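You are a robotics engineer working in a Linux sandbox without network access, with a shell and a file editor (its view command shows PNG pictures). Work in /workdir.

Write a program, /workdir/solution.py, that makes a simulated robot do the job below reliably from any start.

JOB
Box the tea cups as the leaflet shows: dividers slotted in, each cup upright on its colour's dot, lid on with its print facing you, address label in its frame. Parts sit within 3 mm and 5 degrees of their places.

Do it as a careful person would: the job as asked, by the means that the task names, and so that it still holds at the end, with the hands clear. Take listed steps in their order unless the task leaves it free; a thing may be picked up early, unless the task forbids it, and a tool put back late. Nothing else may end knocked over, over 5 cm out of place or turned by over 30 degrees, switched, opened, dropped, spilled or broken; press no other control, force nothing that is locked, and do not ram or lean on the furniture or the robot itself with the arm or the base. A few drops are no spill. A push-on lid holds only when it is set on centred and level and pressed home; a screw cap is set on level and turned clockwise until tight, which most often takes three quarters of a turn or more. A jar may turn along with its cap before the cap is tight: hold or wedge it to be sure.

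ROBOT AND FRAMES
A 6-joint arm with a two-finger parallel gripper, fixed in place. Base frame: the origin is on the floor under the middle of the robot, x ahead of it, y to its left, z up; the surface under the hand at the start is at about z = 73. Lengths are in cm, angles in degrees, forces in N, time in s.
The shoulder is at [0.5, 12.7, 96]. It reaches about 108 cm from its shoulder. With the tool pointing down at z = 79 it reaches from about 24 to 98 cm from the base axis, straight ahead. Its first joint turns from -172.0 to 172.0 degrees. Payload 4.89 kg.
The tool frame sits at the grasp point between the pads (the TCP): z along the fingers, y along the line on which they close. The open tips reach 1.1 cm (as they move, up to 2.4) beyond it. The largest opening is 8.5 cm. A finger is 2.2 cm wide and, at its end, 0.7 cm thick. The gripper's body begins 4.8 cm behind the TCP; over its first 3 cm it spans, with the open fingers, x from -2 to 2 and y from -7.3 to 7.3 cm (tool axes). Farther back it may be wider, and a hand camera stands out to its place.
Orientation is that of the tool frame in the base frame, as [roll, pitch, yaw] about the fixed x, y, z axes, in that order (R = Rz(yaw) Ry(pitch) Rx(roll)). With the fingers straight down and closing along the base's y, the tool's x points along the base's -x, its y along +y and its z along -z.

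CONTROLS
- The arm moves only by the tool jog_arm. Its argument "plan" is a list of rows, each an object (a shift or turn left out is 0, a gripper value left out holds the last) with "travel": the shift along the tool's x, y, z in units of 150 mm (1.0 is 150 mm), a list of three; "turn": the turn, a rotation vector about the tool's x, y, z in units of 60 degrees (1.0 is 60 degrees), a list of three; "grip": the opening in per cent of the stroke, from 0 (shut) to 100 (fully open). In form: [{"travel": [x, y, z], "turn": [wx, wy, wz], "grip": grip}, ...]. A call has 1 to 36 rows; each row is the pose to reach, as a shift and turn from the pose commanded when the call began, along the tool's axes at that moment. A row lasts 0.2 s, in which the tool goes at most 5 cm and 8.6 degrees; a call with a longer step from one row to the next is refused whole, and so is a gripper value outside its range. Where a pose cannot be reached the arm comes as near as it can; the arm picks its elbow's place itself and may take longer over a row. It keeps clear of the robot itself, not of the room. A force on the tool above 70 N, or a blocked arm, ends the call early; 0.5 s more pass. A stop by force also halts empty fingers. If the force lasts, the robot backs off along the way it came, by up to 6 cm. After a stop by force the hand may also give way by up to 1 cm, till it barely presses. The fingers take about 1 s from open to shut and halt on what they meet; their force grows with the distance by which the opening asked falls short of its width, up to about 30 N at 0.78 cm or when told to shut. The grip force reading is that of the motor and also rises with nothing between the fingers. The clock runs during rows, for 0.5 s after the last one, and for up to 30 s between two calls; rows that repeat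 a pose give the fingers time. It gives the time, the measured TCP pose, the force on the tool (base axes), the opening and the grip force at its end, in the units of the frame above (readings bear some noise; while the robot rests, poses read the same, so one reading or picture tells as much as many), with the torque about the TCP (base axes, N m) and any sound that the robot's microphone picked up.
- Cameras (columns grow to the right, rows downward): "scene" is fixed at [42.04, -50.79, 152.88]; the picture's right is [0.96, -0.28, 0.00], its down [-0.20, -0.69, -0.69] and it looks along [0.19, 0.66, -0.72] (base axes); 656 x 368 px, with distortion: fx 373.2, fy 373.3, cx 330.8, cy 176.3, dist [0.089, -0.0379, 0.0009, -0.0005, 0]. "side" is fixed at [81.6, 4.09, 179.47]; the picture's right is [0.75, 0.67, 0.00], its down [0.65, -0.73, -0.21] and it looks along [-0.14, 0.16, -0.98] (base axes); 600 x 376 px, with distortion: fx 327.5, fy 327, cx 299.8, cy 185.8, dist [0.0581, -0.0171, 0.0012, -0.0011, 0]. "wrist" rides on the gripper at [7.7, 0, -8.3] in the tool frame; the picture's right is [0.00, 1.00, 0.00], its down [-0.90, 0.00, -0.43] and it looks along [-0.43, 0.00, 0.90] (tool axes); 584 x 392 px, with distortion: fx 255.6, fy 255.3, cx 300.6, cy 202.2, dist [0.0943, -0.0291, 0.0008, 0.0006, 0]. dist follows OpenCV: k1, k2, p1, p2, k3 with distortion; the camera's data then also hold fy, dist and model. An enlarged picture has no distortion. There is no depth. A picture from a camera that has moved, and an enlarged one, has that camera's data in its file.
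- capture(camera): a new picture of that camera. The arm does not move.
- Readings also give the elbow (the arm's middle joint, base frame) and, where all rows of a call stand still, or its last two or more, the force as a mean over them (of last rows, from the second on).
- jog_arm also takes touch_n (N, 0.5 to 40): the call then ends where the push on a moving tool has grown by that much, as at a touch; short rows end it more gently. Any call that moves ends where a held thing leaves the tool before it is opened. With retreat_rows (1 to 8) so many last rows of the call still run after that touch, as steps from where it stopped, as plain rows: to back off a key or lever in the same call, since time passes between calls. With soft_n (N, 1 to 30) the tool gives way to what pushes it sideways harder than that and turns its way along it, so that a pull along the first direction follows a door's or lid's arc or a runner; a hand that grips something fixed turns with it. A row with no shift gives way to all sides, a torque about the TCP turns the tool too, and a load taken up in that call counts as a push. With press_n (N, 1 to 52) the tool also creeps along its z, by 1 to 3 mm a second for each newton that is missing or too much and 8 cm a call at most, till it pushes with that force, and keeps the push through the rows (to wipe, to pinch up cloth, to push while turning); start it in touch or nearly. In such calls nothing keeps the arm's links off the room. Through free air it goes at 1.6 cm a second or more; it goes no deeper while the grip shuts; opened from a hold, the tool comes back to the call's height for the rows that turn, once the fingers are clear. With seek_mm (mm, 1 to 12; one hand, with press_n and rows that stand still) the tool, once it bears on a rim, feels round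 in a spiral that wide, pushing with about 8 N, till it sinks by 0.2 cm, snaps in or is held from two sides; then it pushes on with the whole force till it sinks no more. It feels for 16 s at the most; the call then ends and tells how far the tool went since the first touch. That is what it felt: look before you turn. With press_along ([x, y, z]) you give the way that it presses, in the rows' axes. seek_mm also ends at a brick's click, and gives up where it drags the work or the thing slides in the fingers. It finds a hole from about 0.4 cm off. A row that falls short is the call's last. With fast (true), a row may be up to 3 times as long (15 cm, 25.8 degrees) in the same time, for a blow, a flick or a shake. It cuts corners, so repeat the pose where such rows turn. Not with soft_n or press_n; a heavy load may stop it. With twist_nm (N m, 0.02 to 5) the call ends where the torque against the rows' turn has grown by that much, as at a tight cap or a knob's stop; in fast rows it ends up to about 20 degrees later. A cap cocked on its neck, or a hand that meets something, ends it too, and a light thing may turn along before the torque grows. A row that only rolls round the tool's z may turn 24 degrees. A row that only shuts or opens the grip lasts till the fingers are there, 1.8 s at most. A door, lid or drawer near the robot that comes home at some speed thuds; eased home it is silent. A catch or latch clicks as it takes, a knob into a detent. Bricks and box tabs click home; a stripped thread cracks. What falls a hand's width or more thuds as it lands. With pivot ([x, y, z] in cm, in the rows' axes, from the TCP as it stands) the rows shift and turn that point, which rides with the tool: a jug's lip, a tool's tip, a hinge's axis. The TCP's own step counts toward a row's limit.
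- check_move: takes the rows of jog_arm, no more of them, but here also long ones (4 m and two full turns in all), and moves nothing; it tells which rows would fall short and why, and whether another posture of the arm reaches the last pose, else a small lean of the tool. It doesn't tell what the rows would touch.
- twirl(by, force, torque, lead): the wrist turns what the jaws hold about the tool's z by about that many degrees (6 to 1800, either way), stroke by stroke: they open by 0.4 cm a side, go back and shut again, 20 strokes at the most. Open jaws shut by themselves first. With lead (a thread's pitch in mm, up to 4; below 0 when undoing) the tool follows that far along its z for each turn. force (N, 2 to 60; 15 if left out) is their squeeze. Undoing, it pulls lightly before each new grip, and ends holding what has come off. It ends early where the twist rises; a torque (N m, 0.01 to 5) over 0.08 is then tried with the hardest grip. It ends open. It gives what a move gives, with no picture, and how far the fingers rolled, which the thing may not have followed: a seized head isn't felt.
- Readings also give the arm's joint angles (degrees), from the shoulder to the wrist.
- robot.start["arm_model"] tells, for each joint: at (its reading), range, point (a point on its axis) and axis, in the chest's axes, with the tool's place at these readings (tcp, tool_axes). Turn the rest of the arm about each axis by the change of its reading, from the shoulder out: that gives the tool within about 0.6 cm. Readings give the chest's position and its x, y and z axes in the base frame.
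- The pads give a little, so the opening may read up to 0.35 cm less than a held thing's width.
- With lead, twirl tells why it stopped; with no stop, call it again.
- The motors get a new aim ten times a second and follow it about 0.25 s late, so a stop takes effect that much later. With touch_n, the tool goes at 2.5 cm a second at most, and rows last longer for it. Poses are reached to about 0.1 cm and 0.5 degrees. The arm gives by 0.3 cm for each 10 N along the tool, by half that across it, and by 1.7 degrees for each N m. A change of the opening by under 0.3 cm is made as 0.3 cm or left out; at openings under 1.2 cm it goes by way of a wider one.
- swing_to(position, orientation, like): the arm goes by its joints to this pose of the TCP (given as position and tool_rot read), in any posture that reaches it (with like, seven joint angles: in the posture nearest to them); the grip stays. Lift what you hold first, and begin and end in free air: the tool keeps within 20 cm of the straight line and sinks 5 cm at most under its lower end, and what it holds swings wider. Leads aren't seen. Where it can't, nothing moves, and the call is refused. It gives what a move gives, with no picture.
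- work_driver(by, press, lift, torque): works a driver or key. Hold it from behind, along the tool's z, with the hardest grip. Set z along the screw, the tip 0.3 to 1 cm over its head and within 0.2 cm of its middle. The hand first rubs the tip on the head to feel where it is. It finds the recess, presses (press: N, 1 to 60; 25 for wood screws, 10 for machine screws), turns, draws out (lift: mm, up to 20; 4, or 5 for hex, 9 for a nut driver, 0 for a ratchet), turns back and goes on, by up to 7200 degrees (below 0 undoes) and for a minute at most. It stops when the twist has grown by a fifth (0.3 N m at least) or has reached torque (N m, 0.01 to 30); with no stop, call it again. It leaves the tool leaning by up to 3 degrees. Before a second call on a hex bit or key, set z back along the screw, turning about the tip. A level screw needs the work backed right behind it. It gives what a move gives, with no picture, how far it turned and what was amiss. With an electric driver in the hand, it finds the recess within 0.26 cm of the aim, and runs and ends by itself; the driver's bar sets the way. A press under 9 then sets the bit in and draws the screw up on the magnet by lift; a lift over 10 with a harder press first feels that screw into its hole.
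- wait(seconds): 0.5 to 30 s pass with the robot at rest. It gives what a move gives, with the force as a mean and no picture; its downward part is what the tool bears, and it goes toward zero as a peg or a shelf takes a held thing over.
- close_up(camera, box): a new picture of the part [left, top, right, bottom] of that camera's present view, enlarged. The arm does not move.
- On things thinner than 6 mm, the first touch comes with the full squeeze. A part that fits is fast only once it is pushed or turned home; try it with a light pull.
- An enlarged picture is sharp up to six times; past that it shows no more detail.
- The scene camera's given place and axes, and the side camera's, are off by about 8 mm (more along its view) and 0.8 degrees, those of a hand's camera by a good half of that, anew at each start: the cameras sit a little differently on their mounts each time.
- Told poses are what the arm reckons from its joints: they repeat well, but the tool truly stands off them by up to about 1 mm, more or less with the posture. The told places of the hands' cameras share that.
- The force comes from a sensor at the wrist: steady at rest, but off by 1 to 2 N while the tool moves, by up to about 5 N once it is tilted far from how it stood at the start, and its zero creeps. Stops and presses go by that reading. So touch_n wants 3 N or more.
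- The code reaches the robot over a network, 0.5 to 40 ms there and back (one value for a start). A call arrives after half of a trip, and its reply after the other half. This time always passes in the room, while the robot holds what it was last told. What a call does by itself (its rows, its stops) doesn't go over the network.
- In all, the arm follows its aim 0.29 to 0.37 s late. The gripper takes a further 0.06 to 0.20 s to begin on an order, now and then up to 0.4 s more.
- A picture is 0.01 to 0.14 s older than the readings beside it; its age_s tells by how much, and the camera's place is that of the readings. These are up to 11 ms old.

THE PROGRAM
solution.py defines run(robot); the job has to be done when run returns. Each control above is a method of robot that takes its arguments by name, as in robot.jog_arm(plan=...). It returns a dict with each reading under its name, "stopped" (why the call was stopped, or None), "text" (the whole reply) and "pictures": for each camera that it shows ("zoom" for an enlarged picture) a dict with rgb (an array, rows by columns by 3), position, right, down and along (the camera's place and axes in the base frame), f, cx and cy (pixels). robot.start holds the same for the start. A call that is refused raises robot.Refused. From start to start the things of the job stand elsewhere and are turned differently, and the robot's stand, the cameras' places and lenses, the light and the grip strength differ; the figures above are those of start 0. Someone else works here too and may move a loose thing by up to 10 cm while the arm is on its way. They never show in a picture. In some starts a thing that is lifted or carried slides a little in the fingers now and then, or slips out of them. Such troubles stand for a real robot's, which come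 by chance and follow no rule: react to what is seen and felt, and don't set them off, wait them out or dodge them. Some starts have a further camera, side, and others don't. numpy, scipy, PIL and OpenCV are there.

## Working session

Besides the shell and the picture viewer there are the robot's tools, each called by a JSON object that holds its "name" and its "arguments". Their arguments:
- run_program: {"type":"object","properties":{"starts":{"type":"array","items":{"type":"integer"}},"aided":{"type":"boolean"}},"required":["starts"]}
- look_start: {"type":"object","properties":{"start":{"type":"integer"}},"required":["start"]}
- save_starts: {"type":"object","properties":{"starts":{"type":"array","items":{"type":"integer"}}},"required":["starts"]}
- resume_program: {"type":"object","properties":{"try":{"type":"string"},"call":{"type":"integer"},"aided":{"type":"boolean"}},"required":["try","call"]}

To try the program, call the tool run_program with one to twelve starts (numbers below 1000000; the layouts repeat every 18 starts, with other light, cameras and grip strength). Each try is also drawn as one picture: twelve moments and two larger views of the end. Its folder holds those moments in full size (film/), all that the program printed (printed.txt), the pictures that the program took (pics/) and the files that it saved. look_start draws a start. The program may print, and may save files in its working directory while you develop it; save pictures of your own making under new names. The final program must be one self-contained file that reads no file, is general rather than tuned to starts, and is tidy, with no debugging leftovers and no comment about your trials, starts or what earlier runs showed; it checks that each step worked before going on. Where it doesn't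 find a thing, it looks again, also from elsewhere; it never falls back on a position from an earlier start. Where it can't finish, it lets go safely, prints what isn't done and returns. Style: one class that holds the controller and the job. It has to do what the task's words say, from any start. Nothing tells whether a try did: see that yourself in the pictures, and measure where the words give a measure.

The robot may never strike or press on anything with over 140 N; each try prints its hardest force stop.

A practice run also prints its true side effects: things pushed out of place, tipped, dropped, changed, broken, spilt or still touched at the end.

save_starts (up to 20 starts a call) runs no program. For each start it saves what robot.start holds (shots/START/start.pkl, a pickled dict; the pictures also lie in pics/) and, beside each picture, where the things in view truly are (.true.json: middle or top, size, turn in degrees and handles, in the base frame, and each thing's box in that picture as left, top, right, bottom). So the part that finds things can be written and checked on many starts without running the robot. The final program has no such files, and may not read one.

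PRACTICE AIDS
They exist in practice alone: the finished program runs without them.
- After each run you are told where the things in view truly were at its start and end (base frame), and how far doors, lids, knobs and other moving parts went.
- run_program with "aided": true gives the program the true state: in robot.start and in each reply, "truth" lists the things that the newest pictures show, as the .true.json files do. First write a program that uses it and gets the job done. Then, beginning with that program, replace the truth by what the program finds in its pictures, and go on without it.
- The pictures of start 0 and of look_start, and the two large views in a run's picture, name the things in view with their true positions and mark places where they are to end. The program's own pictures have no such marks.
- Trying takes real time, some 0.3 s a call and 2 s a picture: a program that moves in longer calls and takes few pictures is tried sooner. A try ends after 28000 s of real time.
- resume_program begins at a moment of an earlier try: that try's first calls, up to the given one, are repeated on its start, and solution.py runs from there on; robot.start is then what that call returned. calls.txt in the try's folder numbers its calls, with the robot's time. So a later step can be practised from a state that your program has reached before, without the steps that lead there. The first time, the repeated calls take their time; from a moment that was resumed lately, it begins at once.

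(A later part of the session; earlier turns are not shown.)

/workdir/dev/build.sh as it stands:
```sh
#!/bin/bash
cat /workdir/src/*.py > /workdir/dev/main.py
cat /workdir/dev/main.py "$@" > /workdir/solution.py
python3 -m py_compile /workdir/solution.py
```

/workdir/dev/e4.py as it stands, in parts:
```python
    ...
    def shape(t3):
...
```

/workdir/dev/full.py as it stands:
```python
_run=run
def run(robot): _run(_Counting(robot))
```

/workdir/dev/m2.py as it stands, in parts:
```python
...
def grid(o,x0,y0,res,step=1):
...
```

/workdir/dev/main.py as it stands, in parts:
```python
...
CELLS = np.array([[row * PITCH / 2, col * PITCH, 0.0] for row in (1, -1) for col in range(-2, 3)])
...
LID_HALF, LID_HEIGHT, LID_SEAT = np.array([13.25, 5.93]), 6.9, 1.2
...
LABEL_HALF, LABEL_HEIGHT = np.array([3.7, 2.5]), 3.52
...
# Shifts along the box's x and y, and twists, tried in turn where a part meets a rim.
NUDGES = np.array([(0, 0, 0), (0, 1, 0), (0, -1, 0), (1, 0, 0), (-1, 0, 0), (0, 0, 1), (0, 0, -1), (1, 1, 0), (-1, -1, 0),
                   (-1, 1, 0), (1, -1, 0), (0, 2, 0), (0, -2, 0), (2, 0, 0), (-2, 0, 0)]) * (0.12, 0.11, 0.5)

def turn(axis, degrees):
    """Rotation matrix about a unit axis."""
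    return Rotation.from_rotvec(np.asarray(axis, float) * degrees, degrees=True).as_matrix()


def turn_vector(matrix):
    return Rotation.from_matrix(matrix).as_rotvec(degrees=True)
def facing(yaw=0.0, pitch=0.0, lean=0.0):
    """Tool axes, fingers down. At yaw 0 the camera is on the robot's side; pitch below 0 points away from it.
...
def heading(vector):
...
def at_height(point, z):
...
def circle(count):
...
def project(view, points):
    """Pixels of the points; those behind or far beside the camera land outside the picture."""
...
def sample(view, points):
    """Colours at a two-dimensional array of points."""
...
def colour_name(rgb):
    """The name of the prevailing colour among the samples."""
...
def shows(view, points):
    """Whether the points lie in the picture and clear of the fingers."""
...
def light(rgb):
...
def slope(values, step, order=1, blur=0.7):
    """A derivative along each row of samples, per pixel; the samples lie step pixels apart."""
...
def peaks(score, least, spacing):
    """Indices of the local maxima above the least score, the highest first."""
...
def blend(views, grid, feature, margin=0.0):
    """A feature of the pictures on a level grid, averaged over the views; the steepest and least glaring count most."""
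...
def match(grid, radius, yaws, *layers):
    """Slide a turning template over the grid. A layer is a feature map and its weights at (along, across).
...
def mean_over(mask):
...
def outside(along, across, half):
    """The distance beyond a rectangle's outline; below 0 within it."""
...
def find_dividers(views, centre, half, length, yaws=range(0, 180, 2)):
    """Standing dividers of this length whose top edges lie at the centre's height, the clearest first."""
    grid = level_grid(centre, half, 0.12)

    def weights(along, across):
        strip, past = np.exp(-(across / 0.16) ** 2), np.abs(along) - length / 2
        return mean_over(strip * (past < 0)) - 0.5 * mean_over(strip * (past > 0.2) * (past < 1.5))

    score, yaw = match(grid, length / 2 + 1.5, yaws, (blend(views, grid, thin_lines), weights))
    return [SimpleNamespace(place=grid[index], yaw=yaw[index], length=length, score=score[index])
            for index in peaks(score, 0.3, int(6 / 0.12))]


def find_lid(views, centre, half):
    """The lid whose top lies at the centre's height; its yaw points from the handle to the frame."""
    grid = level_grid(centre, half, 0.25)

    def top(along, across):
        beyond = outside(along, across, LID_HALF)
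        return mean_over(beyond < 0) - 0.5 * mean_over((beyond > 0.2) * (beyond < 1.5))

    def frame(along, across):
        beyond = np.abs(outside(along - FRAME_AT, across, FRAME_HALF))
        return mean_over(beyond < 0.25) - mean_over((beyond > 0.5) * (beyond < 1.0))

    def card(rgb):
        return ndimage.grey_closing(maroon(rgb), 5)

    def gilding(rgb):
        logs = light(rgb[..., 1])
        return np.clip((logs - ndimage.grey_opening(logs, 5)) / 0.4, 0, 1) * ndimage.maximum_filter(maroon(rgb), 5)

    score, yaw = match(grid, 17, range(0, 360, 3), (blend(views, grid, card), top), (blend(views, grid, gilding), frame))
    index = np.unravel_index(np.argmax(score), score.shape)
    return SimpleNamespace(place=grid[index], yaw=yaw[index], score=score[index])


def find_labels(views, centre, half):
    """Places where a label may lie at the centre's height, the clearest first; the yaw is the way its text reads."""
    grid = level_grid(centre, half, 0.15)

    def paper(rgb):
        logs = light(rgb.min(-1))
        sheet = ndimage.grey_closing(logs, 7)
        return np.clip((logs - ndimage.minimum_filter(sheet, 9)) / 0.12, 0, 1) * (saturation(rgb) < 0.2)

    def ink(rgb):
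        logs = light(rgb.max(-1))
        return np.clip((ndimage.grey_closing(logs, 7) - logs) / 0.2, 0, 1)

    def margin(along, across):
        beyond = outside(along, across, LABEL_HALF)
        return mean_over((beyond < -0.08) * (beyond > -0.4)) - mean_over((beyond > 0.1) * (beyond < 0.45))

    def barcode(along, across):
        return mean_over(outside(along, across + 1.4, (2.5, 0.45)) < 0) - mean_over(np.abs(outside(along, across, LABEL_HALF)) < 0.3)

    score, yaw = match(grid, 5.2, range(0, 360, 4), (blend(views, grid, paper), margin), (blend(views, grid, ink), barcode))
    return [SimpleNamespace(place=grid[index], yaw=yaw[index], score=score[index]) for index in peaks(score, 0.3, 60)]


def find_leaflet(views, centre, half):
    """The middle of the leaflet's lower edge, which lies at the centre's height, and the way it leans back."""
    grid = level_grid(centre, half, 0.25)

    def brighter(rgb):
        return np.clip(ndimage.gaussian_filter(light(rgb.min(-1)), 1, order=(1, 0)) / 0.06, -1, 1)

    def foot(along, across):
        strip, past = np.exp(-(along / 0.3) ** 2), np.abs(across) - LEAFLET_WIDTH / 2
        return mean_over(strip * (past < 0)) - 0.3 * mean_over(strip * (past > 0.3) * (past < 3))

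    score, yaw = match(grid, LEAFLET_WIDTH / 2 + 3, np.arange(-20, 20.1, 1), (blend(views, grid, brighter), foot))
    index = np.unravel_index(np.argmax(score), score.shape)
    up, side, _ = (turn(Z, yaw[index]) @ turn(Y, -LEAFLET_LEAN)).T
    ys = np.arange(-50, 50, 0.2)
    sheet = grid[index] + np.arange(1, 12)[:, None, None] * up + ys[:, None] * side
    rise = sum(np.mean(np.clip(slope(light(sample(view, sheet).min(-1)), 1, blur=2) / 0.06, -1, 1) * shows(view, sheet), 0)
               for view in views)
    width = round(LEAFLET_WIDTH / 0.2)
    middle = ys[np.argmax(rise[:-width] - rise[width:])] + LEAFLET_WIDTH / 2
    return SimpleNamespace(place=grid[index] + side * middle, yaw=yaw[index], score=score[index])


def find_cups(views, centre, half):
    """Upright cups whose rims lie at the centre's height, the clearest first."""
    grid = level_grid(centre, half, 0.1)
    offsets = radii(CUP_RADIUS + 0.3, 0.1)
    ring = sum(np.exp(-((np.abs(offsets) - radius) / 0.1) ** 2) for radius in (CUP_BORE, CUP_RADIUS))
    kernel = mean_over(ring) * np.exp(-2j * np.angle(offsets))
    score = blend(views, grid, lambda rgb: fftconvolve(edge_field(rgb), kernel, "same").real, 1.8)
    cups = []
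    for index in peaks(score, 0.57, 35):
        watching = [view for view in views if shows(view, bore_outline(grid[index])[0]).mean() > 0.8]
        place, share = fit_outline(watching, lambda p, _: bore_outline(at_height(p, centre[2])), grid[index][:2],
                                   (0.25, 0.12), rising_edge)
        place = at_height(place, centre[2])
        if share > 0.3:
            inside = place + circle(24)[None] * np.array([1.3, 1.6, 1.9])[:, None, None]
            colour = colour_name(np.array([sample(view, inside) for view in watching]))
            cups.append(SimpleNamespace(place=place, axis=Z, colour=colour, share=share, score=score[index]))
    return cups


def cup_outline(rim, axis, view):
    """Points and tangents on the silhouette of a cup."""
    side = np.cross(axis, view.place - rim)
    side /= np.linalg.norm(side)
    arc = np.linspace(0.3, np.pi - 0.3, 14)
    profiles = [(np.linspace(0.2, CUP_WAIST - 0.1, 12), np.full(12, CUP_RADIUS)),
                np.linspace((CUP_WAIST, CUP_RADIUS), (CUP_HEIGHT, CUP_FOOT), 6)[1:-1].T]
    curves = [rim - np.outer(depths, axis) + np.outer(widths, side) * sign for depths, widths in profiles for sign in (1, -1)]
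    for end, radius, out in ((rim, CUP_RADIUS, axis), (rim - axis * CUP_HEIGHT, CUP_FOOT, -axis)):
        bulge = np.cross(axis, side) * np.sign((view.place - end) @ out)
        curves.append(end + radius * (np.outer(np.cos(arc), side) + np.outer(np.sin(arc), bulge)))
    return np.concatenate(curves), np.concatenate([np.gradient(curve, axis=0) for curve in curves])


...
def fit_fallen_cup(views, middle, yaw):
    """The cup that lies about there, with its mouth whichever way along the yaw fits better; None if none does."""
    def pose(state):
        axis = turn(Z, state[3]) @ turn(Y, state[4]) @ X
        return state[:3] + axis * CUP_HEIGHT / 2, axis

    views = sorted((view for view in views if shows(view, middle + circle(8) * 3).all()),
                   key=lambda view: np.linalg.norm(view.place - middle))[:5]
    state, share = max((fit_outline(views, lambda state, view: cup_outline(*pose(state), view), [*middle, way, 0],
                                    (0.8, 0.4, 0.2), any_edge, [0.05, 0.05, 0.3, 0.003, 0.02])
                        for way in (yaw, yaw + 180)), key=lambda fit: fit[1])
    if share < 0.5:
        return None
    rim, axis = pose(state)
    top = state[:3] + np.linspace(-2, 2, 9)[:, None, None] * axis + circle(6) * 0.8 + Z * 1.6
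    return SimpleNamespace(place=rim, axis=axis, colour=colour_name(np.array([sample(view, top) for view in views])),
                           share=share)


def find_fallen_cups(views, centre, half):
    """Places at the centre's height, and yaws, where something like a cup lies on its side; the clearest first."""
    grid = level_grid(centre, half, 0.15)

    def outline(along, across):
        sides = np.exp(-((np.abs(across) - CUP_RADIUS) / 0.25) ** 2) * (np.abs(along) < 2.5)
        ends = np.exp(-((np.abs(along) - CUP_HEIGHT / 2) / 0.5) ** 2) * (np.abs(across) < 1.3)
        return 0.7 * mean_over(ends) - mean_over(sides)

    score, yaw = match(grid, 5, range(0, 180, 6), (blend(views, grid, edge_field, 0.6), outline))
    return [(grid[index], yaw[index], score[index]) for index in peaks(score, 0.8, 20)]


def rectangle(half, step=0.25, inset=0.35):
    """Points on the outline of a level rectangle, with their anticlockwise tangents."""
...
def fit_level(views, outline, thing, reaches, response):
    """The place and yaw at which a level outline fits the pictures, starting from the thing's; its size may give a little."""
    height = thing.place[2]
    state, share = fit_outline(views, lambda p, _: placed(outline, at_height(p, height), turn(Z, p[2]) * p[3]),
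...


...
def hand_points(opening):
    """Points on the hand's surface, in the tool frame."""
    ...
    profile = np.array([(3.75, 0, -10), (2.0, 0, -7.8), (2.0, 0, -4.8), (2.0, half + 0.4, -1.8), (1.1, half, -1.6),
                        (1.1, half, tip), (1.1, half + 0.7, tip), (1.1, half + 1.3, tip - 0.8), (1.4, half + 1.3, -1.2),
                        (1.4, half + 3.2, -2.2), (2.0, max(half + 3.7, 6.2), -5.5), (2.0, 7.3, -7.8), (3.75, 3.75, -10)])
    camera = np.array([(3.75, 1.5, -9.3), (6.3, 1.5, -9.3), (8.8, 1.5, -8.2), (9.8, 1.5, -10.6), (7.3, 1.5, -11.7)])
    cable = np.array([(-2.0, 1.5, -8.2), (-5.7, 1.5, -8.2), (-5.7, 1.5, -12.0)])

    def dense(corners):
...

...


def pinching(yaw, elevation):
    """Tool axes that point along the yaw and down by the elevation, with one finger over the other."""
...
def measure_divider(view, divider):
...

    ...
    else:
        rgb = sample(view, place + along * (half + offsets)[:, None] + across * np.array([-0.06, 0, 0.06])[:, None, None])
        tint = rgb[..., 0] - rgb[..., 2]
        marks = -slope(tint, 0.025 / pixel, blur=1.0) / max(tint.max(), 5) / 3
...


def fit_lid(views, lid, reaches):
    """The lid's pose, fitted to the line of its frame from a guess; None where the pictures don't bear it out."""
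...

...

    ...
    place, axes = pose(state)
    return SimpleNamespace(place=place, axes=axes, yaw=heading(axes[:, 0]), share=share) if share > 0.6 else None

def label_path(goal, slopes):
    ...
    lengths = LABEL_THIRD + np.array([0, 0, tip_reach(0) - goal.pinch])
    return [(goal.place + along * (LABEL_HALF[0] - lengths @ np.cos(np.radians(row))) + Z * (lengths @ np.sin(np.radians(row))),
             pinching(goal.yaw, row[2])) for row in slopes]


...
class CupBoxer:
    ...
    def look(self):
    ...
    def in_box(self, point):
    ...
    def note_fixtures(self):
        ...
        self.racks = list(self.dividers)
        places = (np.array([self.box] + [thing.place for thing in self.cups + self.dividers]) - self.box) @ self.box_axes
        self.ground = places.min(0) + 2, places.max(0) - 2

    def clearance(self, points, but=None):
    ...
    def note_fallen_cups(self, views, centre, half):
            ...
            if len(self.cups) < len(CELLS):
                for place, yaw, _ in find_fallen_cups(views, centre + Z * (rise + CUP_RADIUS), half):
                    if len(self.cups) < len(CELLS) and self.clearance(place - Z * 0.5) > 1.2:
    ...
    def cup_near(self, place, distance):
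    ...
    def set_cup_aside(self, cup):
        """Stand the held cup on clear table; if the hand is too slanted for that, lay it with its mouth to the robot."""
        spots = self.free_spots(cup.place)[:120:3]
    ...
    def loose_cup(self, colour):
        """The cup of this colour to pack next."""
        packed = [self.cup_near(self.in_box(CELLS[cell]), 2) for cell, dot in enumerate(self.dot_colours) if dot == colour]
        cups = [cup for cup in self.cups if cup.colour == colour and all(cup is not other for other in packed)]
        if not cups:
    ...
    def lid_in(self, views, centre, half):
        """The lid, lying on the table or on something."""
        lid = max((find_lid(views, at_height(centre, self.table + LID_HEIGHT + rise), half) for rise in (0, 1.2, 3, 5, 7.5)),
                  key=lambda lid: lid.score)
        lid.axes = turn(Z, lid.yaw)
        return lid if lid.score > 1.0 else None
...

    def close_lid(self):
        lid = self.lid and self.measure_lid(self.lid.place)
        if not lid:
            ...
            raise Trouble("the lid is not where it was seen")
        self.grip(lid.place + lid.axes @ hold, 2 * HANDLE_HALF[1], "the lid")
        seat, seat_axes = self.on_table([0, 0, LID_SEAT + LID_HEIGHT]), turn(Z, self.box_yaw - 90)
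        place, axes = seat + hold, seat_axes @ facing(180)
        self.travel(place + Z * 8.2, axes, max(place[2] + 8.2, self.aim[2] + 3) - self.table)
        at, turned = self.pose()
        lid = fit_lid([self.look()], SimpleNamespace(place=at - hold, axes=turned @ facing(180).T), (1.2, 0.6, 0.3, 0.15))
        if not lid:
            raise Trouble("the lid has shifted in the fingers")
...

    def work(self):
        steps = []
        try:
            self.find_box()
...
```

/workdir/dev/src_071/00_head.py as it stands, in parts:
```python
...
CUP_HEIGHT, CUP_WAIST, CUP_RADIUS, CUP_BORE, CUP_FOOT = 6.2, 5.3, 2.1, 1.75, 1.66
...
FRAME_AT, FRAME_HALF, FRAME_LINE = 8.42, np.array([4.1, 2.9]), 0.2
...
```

```bash
cd /workdir; cat > dev/tidy1.py <<'E'
def sub(path, *pairs):
    s=open(path).read()
    for a,b in pairs:
        assert s.count(a)==1,(path,s.count(a),a)
        s=s.replace(a,b)
    open(path,'w').write(s)

sub('src/00_head.py',
('''NUDGES = np.array([(0, 0, 0), (0, 1, 0), (0, -1, 0), (1, 0, 0), (-1, 0, 0), (0, 0, 1), (0, 0, -1), (1, 1, 0), (-1, -1, 0),
                   (-1, 1, 0), (1, -1, 0), (0, 2, 0), (0, -2, 0), (2, 0, 0), (-2, 0, 0)]) * (0.12, 0.11, 0.5)

''','''NUDGES = np.array([(0, 0, 0), (0, 1, 0), (0, -1, 0), (1, 0, 0), (-1, 0, 0), (0, 0, 1), (0, 0, -1),
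                   (1, 1, 0), (-1, -1, 0), (-1, 1, 0), (1, -1, 0),
                   (0, 2, 0), (0, -2, 0), (2, 0, 0), (-2, 0, 0)]) * (0.12, 0.11, 0.5)


# -------------------------------------------------------------------- geometry


'''))
sub('src/12_fit.py',
('''    score, yaw = match(grid, 17, range(0, 360, 3), (blend(views, grid, card), top), (blend(views, grid, gilding), frame))
''','''    score, yaw = match(grid, 17, range(0, 360, 3),
                       (blend(views, grid, card), top), (blend(views, grid, gilding), frame))
'''),
('''        return mean_over(outside(along, across + 1.4, (2.5, 0.45)) < 0) - mean_over(np.abs(outside(along, across, LABEL_HALF)) < 0.3)
''','''        bars = outside(along, across + 1.4, (2.5, 0.45)) < 0
        return mean_over(bars) - mean_over(np.abs(outside(along, across, LABEL_HALF)) < 0.3)
'''),
('''    score, yaw = match(grid, 5.2, range(0, 360, 4), (blend(views, grid, paper), margin), (blend(views, grid, ink), barcode))
''','''    score, yaw = match(grid, 5.2, range(0, 360, 4),
                       (blend(views, grid, paper), margin), (blend(views, grid, ink), barcode))
'''),
('''    rise = sum(np.mean(np.clip(slope(light(sample(view, sheet).min(-1)), 1, blur=2) / 0.06, -1, 1) * shows(view, sheet), 0)
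               for view in views)
''','''    rises = [slope(light(sample(view, sheet).min(-1)), 1, blur=2) * shows(view, sheet) for view in views]
    rise = np.clip(np.array(rises) / 0.06, -1, 1).mean((0, 1))
'''),
('''colour=colour, share=share, score=score[index]))''','''colour=colour, share=share))'''),
('''    curves = [rim - np.outer(depths, axis) + np.outer(widths, side) * sign for depths, widths in profiles for sign in (1, -1)]
''','''    curves = [rim - np.outer(depths, axis) + np.outer(widths, side) * sign
              for depths, widths in profiles for sign in (1, -1)]
'''),
('''colour=colour_name(np.array([sample(view, top) for view in views])),
                           share=share)''','''colour=colour_name(np.array([sample(view, top) for view in views])))'''),
('''    return [(grid[index], yaw[index], score[index]) for index in peaks(score, 0.8, 20)]''',
 '''    return [(grid[index], yaw[index]) for index in peaks(score, 0.8, 20)]'''),
('''    """The place and yaw at which a level outline fits the pictures, starting from the thing's; its size may give a little."""''',
 '''    """The place and yaw near the thing's at which a level outline fits the pictures; its size may give a little."""'''),
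('''(1.1, half + 1.3, tip - 0.8), (1.4, half + 1.3, -1.2),
                        (1.4, half + 3.2, -2.2), (2.0, max(half + 3.7, 6.2), -5.5), (2.0, 7.3, -7.8), (3.75, 3.75, -10)])''',
 '''(1.1, half + 1.3, tip - 0.8), (1.4, half + 1.3, -1.2),
                        (1.4, half + 3.2, -2.2), (2.0, max(half + 3.7, 6.2), -5.5), (2.0, 7.3, -7.8),
                        (3.75, 3.75, -10)])'''),
('''        rgb = sample(view, place + along * (half + offsets)[:, None] + across * np.array([-0.06, 0, 0.06])[:, None, None])
''','''        lanes = across * np.array([-0.06, 0, 0.06])[:, None, None]
        rgb = sample(view, place + along * (half + offsets)[:, None] + lanes)
'''),
('''yaw=heading(axes[:, 0]), share=share) if share''','''yaw=heading(axes[:, 0])) if share'''),
('''    return [(goal.place + along * (LABEL_HALF[0] - lengths @ np.cos(np.radians(row))) + Z * (lengths @ np.sin(np.radians(row))),
             pinching(goal.yaw, row[2])) for row in slopes]
''','''    runs, rises = np.cos(np.radians(slopes)) @ lengths, np.sin(np.radians(slopes)) @ lengths
    return [(goal.place + along * (LABEL_HALF[0] - back) + Z * rise, pinching(goal.yaw, row[2]))
            for back, rise, row in zip(runs, rises, slopes)]
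'''),
)
sub('src/30_job.py',
('''        places = (np.array([self.box] + [thing.place for thing in self.cups + self.dividers]) - self.box) @ self.box_axes
        self.ground = places.min(0) + 2, places.max(0) - 2
''','''        places = np.array([self.box] + [thing.place for thing in self.cups + self.dividers])
        local = (places - self.box) @ self.box_axes
        self.ground = local.min(0) + 2, local.max(0) - 2
'''),
('for place, yaw, _ in find_fallen_cups','for place, yaw in find_fallen_cups'),
('''"""Stand the held cup on clear table; if the hand is too slanted for that, lay it with its mouth to the robot."""''',
 '''"""Stand the held cup on clear table; if the hand is too slanted for that, lay it down, mouth to the robot."""'''),
('''        packed = [self.cup_near(self.in_box(CELLS[cell]), 2) for cell, dot in enumerate(self.dot_colours) if dot == colour]
''','''        packed = [self.cup_near(self.in_box(cell), 2) for cell, dot in zip(CELLS, self.dot_colours) if dot == colour]
'''),
('''        lid = max((find_lid(views, at_height(centre, self.table + LID_HEIGHT + rise), half) for rise in (0, 1.2, 3, 5, 7.5)),
                  key=lambda lid: lid.score)
''','''        tops = [at_height(centre, self.table + LID_HEIGHT + rise) for rise in (0, 1.2, 3, 5, 7.5)]
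        lid = max((find_lid(views, top, half) for top in tops), key=lambda lid: lid.score)
'''),
('''    def close_lid(self):
        lid = self.lid and''','''    def take_lid(self):
        """Grip the lid by its handle. Returns the way from the middle of its top to the TCP."""
        lid = self.lid and'''),
('''"the lid")
        seat, seat_axes''','''"the lid")
        return hold

    def close_lid(self):
        """Fetch the lid, look how it hangs in the fingers and lower it over the cups onto its seat."""
        hold = self.take_lid()
        seat, seat_axes'''),
('''        lid = fit_lid([self.look()], SimpleNamespace(place=at - hold, axes=turned @ facing(180).T), (1.2, 0.6, 0.3, 0.15))
''','''        lid = SimpleNamespace(place=at - hold, axes=turned @ facing(180).T)
        lid = fit_lid([self.look()], lid, (1.2, 0.6, 0.3, 0.15))
'''),
('''    def work(self):
''','''    def work(self):
        """Do the whole job, or say what is left of it; the hand ends empty and clear either way."""
'''),
)
E
python3 dev/tidy1.py; tail -c 200 src/10_geom.py | cat -A | tail -4; tail -c 200 src/12_fit.py | cat -A | tail -4; head -3 src/20_ctrl.py | cat -A; dev/build.sh; python3 dev/lint.py; grep -n '^def \|^class \|# ----' dev/main.py
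```

```text
        centre = at_height(fit.x, centre[2])$
    return centre if np.mean(np.abs(fit.fun) < 0.06) > 0.8 and abs(fit.x[2] - DOT_RADIUS) < 0.15 else None$
$
$
h, 0.12, 4), paper_edge)$
    margin = label.place + (points[part] * 0.9) @ turn(Z, label.yaw).T$
    return label if label.share > 0.7 and colour_name(sample(view, margin[None])) == "white" else None$
$
class Trouble(Exception):$
    """A step did not work."""$
$
unused fn run
unread fields []
no doc __init__ 10
59:# -------------------------------------------------------------------- geometry
62:def turn(axis, degrees):
67:def turn_vector(matrix):
71:def facing(yaw=0.0, pitch=0.0, lean=0.0):
79:def heading(vector):
83:def wrap(angle, period=360.0):
87:def angle_between(first, second):
91:def rotation_onto(first, second):
97:def flat(vector):
102:def within(miss, distance, degrees):
107:def at_height(point, z):
111:def tip_reach(opening):
116:def circle(count):
121:def make_view(picture, mount=np.zeros(6), opening=STROKE):
134:def remount(view, mount):
139:def project(view, points):
152:def in_picture(view, points, border=2):
157:def sample(view, points):
164:def level_grid(centre, half, step):
170:def saturation(rgb):
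174:def hue(rgb):
179:def colour_name(rgb):
187:def radii(radius, step):
193:def peak_offsets(score, offsets):
202:def find_dot_grid(view, centre, half):
220:def find_dot(view, centre, reach):
237:def shows(view, points):
244:def light(rgb):
248:def slope(values, step, order=1, blur=0.7):
253:def any_edge(rgb, step, _scale=None):
257:def rising_edge(rgb, step, _scale):
261:def paper_edge(rgb, step, _scale):
266:def gold_line(rgb, step, scale):
272:def fit_outline(views, model, state, reaches, response=any_edge, weights=None):
313:def edge_field(rgb):
320:def peaks(score, least, spacing):
326:def bore_outline(centre, axes=np.eye(3)):
331:def blend(views, grid, feature, margin=0.0):
345:def match(grid, radius, yaws, *layers):
364:def mean_over(mask):
368:def outside(along, across, half):
373:def tinted(rgb, middle, spread, least):
379:def card_brown(rgb):
383:def maroon(rgb):
387:def thin_lines(rgb):
396:def find_dividers(views, centre, half, length, yaws=range(0, 180, 2)):
409:def find_lid(views, centre, half):
434:def find_labels(views, centre, half):
460:def find_leaflet(views, centre, half):
483:def find_cups(views, centre, half):
503:def cup_outline(rim, axis, view):
518:def upright(cup):
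522:def cup_middle(cup):
526:def fit_fallen_cup(views, middle, yaw):
544:def find_fallen_cups(views, centre, half):
557:def rectangle(half, step=0.25, inset=0.35):
569:def placed(outline, place, axes):
573:def fit_level(views, outline, thing, reaches, response):
581:def frame_outline():
587:def hand_points(opening):
604:def pinching(yaw, elevation):
609:def measure_divider(view, divider):
642:def fit_lid(views, lid, reaches):
655:def label_path(goal, slopes):
667:def fit_label(view, near, thirds, reach=0.45):
675:class Trouble(Exception):
679:class CupBoxer:
694:    # ---------------------------------------------------------------- the arm
910:    # ---------------------------------------------------------------- the cameras
936:    # ---------------------------------------------------------------- the box
1009:    # ---------------------------------------------------------------- the table
1077:    # ---------------------------------------------------------------- the dividers
1133:    # ---------------------------------------------------------------- the cups
1292:    # ---------------------------------------------------------------- the lid
1354:    # ---------------------------------------------------------------- the label
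1473:    # ---------------------------------------------------------------- the job
1532:def run(robot):
```

```bash
cd /workdir; grep -n 'bore_outline(\|find_dividers(\|in_picture(\|rectangle(\|frame_outline(\|reaches(\|make_view(' dev/main.py | cut -c1-170
cat > dev/tidy2.py <<'E'
import ast,os
src=open('src/10_geom.py').read()+'\n'+open('src/12_fit.py').read()
lines=src.split('\n'); t=ast.parse(src)
fn={n.name:'\n'.join(lines[n.lineno-1:n.end_lineno]) for n in t.body}
sections=[
('geometry','turn turn_vector heading wrap angle_between rotation_onto flat within at_height outside circle rectangle placed level_grid'),
('the hand','facing pinching tip_reach hand_points'),
('pictures','make_view remount project in_picture shows sample'),
('colours','light saturation hue colour_name tinted card_brown maroon'),
('fitting outlines','slope peak_offsets any_edge rising_edge paper_edge gold_line fit_outline fit_level'),
('matching templates','edge_field blend radii mean_over match peaks'),
('finding the box and the leaflet','find_dot_grid find_dot find_leaflet'),
('finding dividers','thin_lines find_dividers measure_divider'),
('finding cups','upright cup_middle bore_outline cup_outline find_cups find_fallen_cups fit_fallen_cup'),
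('finding the lid and the label','find_lid frame_outline fit_lid find_labels fit_label label_path'),
]
out=''
for title,names in sections:
    out+='# '+'-'*68+' '+title+'\n\n'
    for n in names.split(): out+=fn.pop(n)+'\n\n\n'
assert not fn,fn.keys()
out+='# '+'-'*68+' the controller and the job\n\n'
open('src/10_helpers.py','w').write(out); os.remove('src/10_geom.py'); os.remove('src/12_fit.py')
s=open('src/00_head.py').read(); i=s.index('# -------------------------------------------------------------------- geometry')
open('src/00_head.py','w').write(s[:i])
E
python3 dev/tidy2.py; dev/build.sh; python3 dev/lint.py; sed -n 48,70p dev/main.py
```

```text
121:def make_view(picture, mount=np.zeros(6), opening=STROKE):
152:def in_picture(view, points, border=2):
207:    vivid = np.clip(saturation(rgb), 0.2, 0.5) / 0.3 * in_picture(view, grid)
226:        if not in_picture(view, points).all():
241:    return in_picture(view, points) & ((down < 0.08 + 0.006 * view.opening) | (np.abs(across) < view.opening / 24))
326:def bore_outline(centre, axes=np.eye(3)):
396:def find_dividers(views, centre, half, length, yaws=range(0, 180, 2)):
492:        watching = [view for view in views if shows(view, bore_outline(grid[index])[0]).mean() > 0.8]
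493:        place, share = fit_outline(watching, lambda p, _: bore_outline(at_height(p, centre[2])), grid[index][:2],
557:def rectangle(half, step=0.25, inset=0.35):
581:def frame_outline():
583:    points, tangents = rectangle(FRAME_HALF)
644:    outline = frame_outline()
669:    points, tangents = rectangle(LABEL_HALF, 0.15, 0.25)
727:    def reaches(self, place, axes, spare=0.3):
914:        view = make_view(picture, self.mount, self.reading["opening"])
943:        views = [make_view(picture) for picture in self.robot.start["pictures"].values()]
1074:        reached = self.reaches(place, axes) and self.reaches(place + Z * 4.5, axes, 0.1)
1082:            return [divider for divider in find_dividers(views, self.on_table([-4, 0, RACK_TOP]), (26, 42), length)
1242:        return [spots[k] for k in order if gaps[k] > 1 and self.reaches(spots[k] + Z * 7, facing(), 3)]
1397:        frame = fit_level([view], rectangle(FRAME_HALF), self.frame(), (0.5, 0.25, 0.12), gold_line)
unused fn run
unread fields []
no doc __init__ 10

# Slopes of the label's far, middle and near third as it is let down, and as the hand then stands up over it.
LETTING_DOWN = np.vstack([np.linspace((62, 62, 62), (0, 21, 62), 12), (0, 15, 62), (0, 10, 62)])
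STANDING_UP = np.linspace((0, 10, 62), (0, 4, 102), 12)

# Shifts along the box's x and y, and twists, tried in turn where a part meets a rim.
NUDGES = np.array([(0, 0, 0), (0, 1, 0), (0, -1, 0), (1, 0, 0), (-1, 0, 0), (0, 0, 1), (0, 0, -1),
                   (1, 1, 0), (-1, -1, 0), (-1, 1, 0), (1, -1, 0),
                   (0, 2, 0), (0, -2, 0), (2, 0, 0), (-2, 0, 0)]) * (0.12, 0.11, 0.5)


# -------------------------------------------------------------------- geometry

def turn(axis, degrees):
    """Rotation matrix about a unit axis."""
    return Rotation.from_rotvec(np.asarray(axis, float) * degrees, degrees=True).as_matrix()


def turn_vector(matrix):
    return Rotation.from_matrix(matrix).as_rotvec(degrees=True)


def heading(vector):
```

```bash
cd /workdir; cat > dev/tidy3.py <<'E'
exec(open('dev/tidy1.py').read().split("sub('src/00_head.py'")[0])
sub('src/10_helpers.py',
('''def bore_outline(centre, axes=np.eye(3)):
    rays = circle(48) @ axes.T
    return centre + rays * CUP_BORE, np.cross(axes[:, 2], rays)''','''def bore_outline(centre):
    rays = circle(48)
    return centre + rays * CUP_BORE, np.cross(Z, rays)'''),
('def find_dividers(views, centre, half, length, yaws=range(0, 180, 2)):','def find_dividers(views, centre, half, length):'),
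('match(grid, length / 2 + 1.5, yaws, (blend','match(grid, length / 2 + 1.5, range(0, 180, 2), (blend'),
('''def in_picture(view, points, border=2):
    pixels = project(view, points)
    return np.all((pixels >= border) & (pixels <= np.array(view.rgb.shape[1::-1]) - 1 - border), axis=-1)''',
'''def in_picture(view, points):
    pixels = project(view, points)
    return np.all((pixels >= 2) & (pixels <= np.array(view.rgb.shape[1::-1]) - 3), axis=-1)'''),
('''def frame_outline():
    """The line of the gold frame, from the middle of the lid's top."""
    points, tangents = rectangle(FRAME_HALF)
    return points + X * FRAME_AT, tangents


''',''),
('''    outline = frame_outline()
''','''    points, tangents = rectangle(FRAME_HALF)
    outline = points + X * FRAME_AT, tangents
'''))
E
python3 dev/tidy3.py; dev/build.sh; python3 dev/lint.py; for d in 060_start121 045_start61; do echo == $d; cat runs/$d/printed.txt; grep -A45 '!! slot_divider a divider slipped' runs/$d/log.txt | grep -v 'look survey\|^    #' | cut -c1-150 | head -30; done; grep -m3 'length=25' runs/060_start121/log.txt
```

```text
unused fn run
unread fields []
no doc __init__ 10
== 060_start121
!! slot_divider #43 a divider slipped out of the fingers
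!! not home divider_is_home #46
Done: the cups are boxed, the lid is on and the label is in its frame.
!! slot_divider a divider slipped out of the fingers
> stand_clear #43
> divider_is_home 25.00 [77.47, 27.11, 78.38] 90.13 #44
> push_down [77.45, 34.11, 78.38] 8 #44
> lower [77.45, 34.11, 79.98] 8 0.30 #45
< lower -0.01
< push_down -0.81
< divider_is_home False
> survey #46
   < {place=[64.38, 45.87, 79.28] axis=[0.0, 0.0, 1.0] colour=white share=0.95 score=0.93}
   < {place=[90.23, 57.71, 79.28] axis=[0.0, 0.0, 1.0] colour=white share=1.00 score=0.90}
   < {place=[63.17, 65.2, 79.28] axis=[0.0, 0.0, 1.0] colour=yellow share=0.99 score=0.90}
   < {place=[66.35, 34.26, 79.28] axis=[0.0, 0.0, 1.0] colour=yellow share=0.99 score=0.89}
   < {place=[52.92, 35.66, 79.28] axis=[0.0, 0.0, 1.0] colour=blue share=0.90 score=0.89}
   < {place=[72.7, 54.1, 79.28] axis=[0.0, 0.0, 1.0] colour=red share=0.93 score=0.86}
   < {place=[62.81, 53.94, 79.28] axis=[0.0, 0.0, 1.0] colour=green share=1.00 score=0.86}
   < {place=[83.42, 51.55, 79.28] axis=[0.0, 0.0, 1.0] colour=blue share=0.99 score=0.85}
   < {place=[55.45, 50.52, 79.28] axis=[0.0, 0.0, 1.0] colour=green share=0.92 score=0.84}
   < {place=[66.63, 23.39, 79.28] axis=[0.0, 0.0, 1.0] colour=red share=0.95 score=0.83}
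   < {place=[63.27, 30.95, 77.56] yaw=94.00 length=25.00 score=0.68}
   < {place=[81.51, 3.23, 77.56] yaw=90.00 length=10.30 score=0.86}
   < {place=[72.51, 3.35, 77.56] yaw=90.00 length=10.30 score=0.81}
   < {place=[85.95, 3.23, 77.56] yaw=90.00 length=10.30 score=0.81}
   < {place=[76.95, 3.23, 77.56] yaw=90.00 length=10.30 score=0.77}
   < {place=[62.22, 1.11, 79.98] yaw=276.00 score=1.55 axes=R[0.0, 0.0, -84.0]}
   < {place=[81.12, -8.14, 76.6] yaw=0.00 score=1.37}
   < {place=[89.96, 28.0, 73.58] yaw=1.00 score=0.83}
== 045_start61
!! slot_divider #76 a divider slipped out of the fingers
!! not home divider_is_home #79
!! put_cup #286 a blue cup slipped out of the fingers
!! not home cup_is_home #290
!! put_cup #347 a blue cup slipped out of the fingers
!! not home cup_is_home #351
Done: the cups are boxed, the lid is on and the label is in its frame.
!! slot_divider a divider slipped out of the fingers
> stand_clear #76
> divider_is_home 10.30 [72.48, 19.56, 78.23] -0.02 #77
> push_down [75.36, 19.56, 78.23] 8 #77
> lower [75.36, 19.56, 79.82] 8 0.30 #78
< lower 0.01
< push_down -0.79
< divider_is_home False
> survey #79
   < {place=[72.95, 50.18, 79.13] axis=[0.0, 0.0, 1.0] colour=white share=0.95 score=0.92}
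   < {place=[69.41, 42.04, 79.13] axis=[0.0, 0.0, 1.0] colour=white share=0.94 score=0.91}
   < {place=[76.96, 42.04, 79.13] axis=[0.0, 0.0, 1.0] colour=yellow share=0.95 score=0.90}
   < {place=[61.76, 43.35, 79.13] axis=[0.0, 0.0, 1.0] colour=yellow share=0.88 score=0.90}
   < {place=[63.72, 52.02, 79.13] axis=[0.0, 0.0, 1.0] colour=red share=0.98 score=0.90}
   < {place=[55.03, 55.65, 79.13] axis=[0.0, 0.0, 1.0] colour=red share=0.97 score=0.89}
   < {place=[73.71, 57.97, 79.13] axis=[0.0, 0.0, 1.0] colour=blue share=0.99 score=0.87}
   < {place=[60.63, 35.45, 79.13] axis=[0.0, 0.0, 1.0] colour=green share=0.90 score=0.86}
   < {place=[82.23, 56.78, 79.13] axis=[0.0, 0.0, 1.0] colour=blue share=0.98 score=0.85}
   < {place=[60.79, 24.93, 79.13] axis=[0.0, 0.0, 1.0] colour=green share=0.91 score=0.85}
   < {place=[54.32, 25.13, 77.41] yaw=90.00 length=25.00 score=0.57}
   < {place=[67.52, -1.39, 77.41] yaw=90.00 length=10.30 score=0.83}
   < {place=[71.96, -1.87, 77.41] yaw=90.00 length=10.30 score=0.77}
   < {place=[80.96, -1.87, 77.41] yaw=90.00 length=10.30 score=0.77}
   < {place=[77.12, -0.55, 77.41] yaw=90.00 length=10.30 score=0.50}
   < {place=[56.98, -3.99, 79.83] yaw=87.00 score=1.58 axes=R[0.0, 0.0, 87.0]}
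   < {place=[76.13, -13.24, 76.45] yaw=0.00 score=1.40}
   < {place=[84.86, 25.05, 73.43] yaw=-2.00 score=0.80}
   < {place=[59.91, 32.99, 77.56] yaw=90.00 length=25.00 score=0.82}
  = measure_divider {place=[59.96, 33.04, 77.56] yaw=90.17 length=25.00}
   < {place=[63.27, 30.95, 77.56] yaw=94.00 length=25.00 score=0.68}
```

```bash
cd /workdir; dev/build.sh dev/log.py dev/full.py
```

```text
(no output)
```

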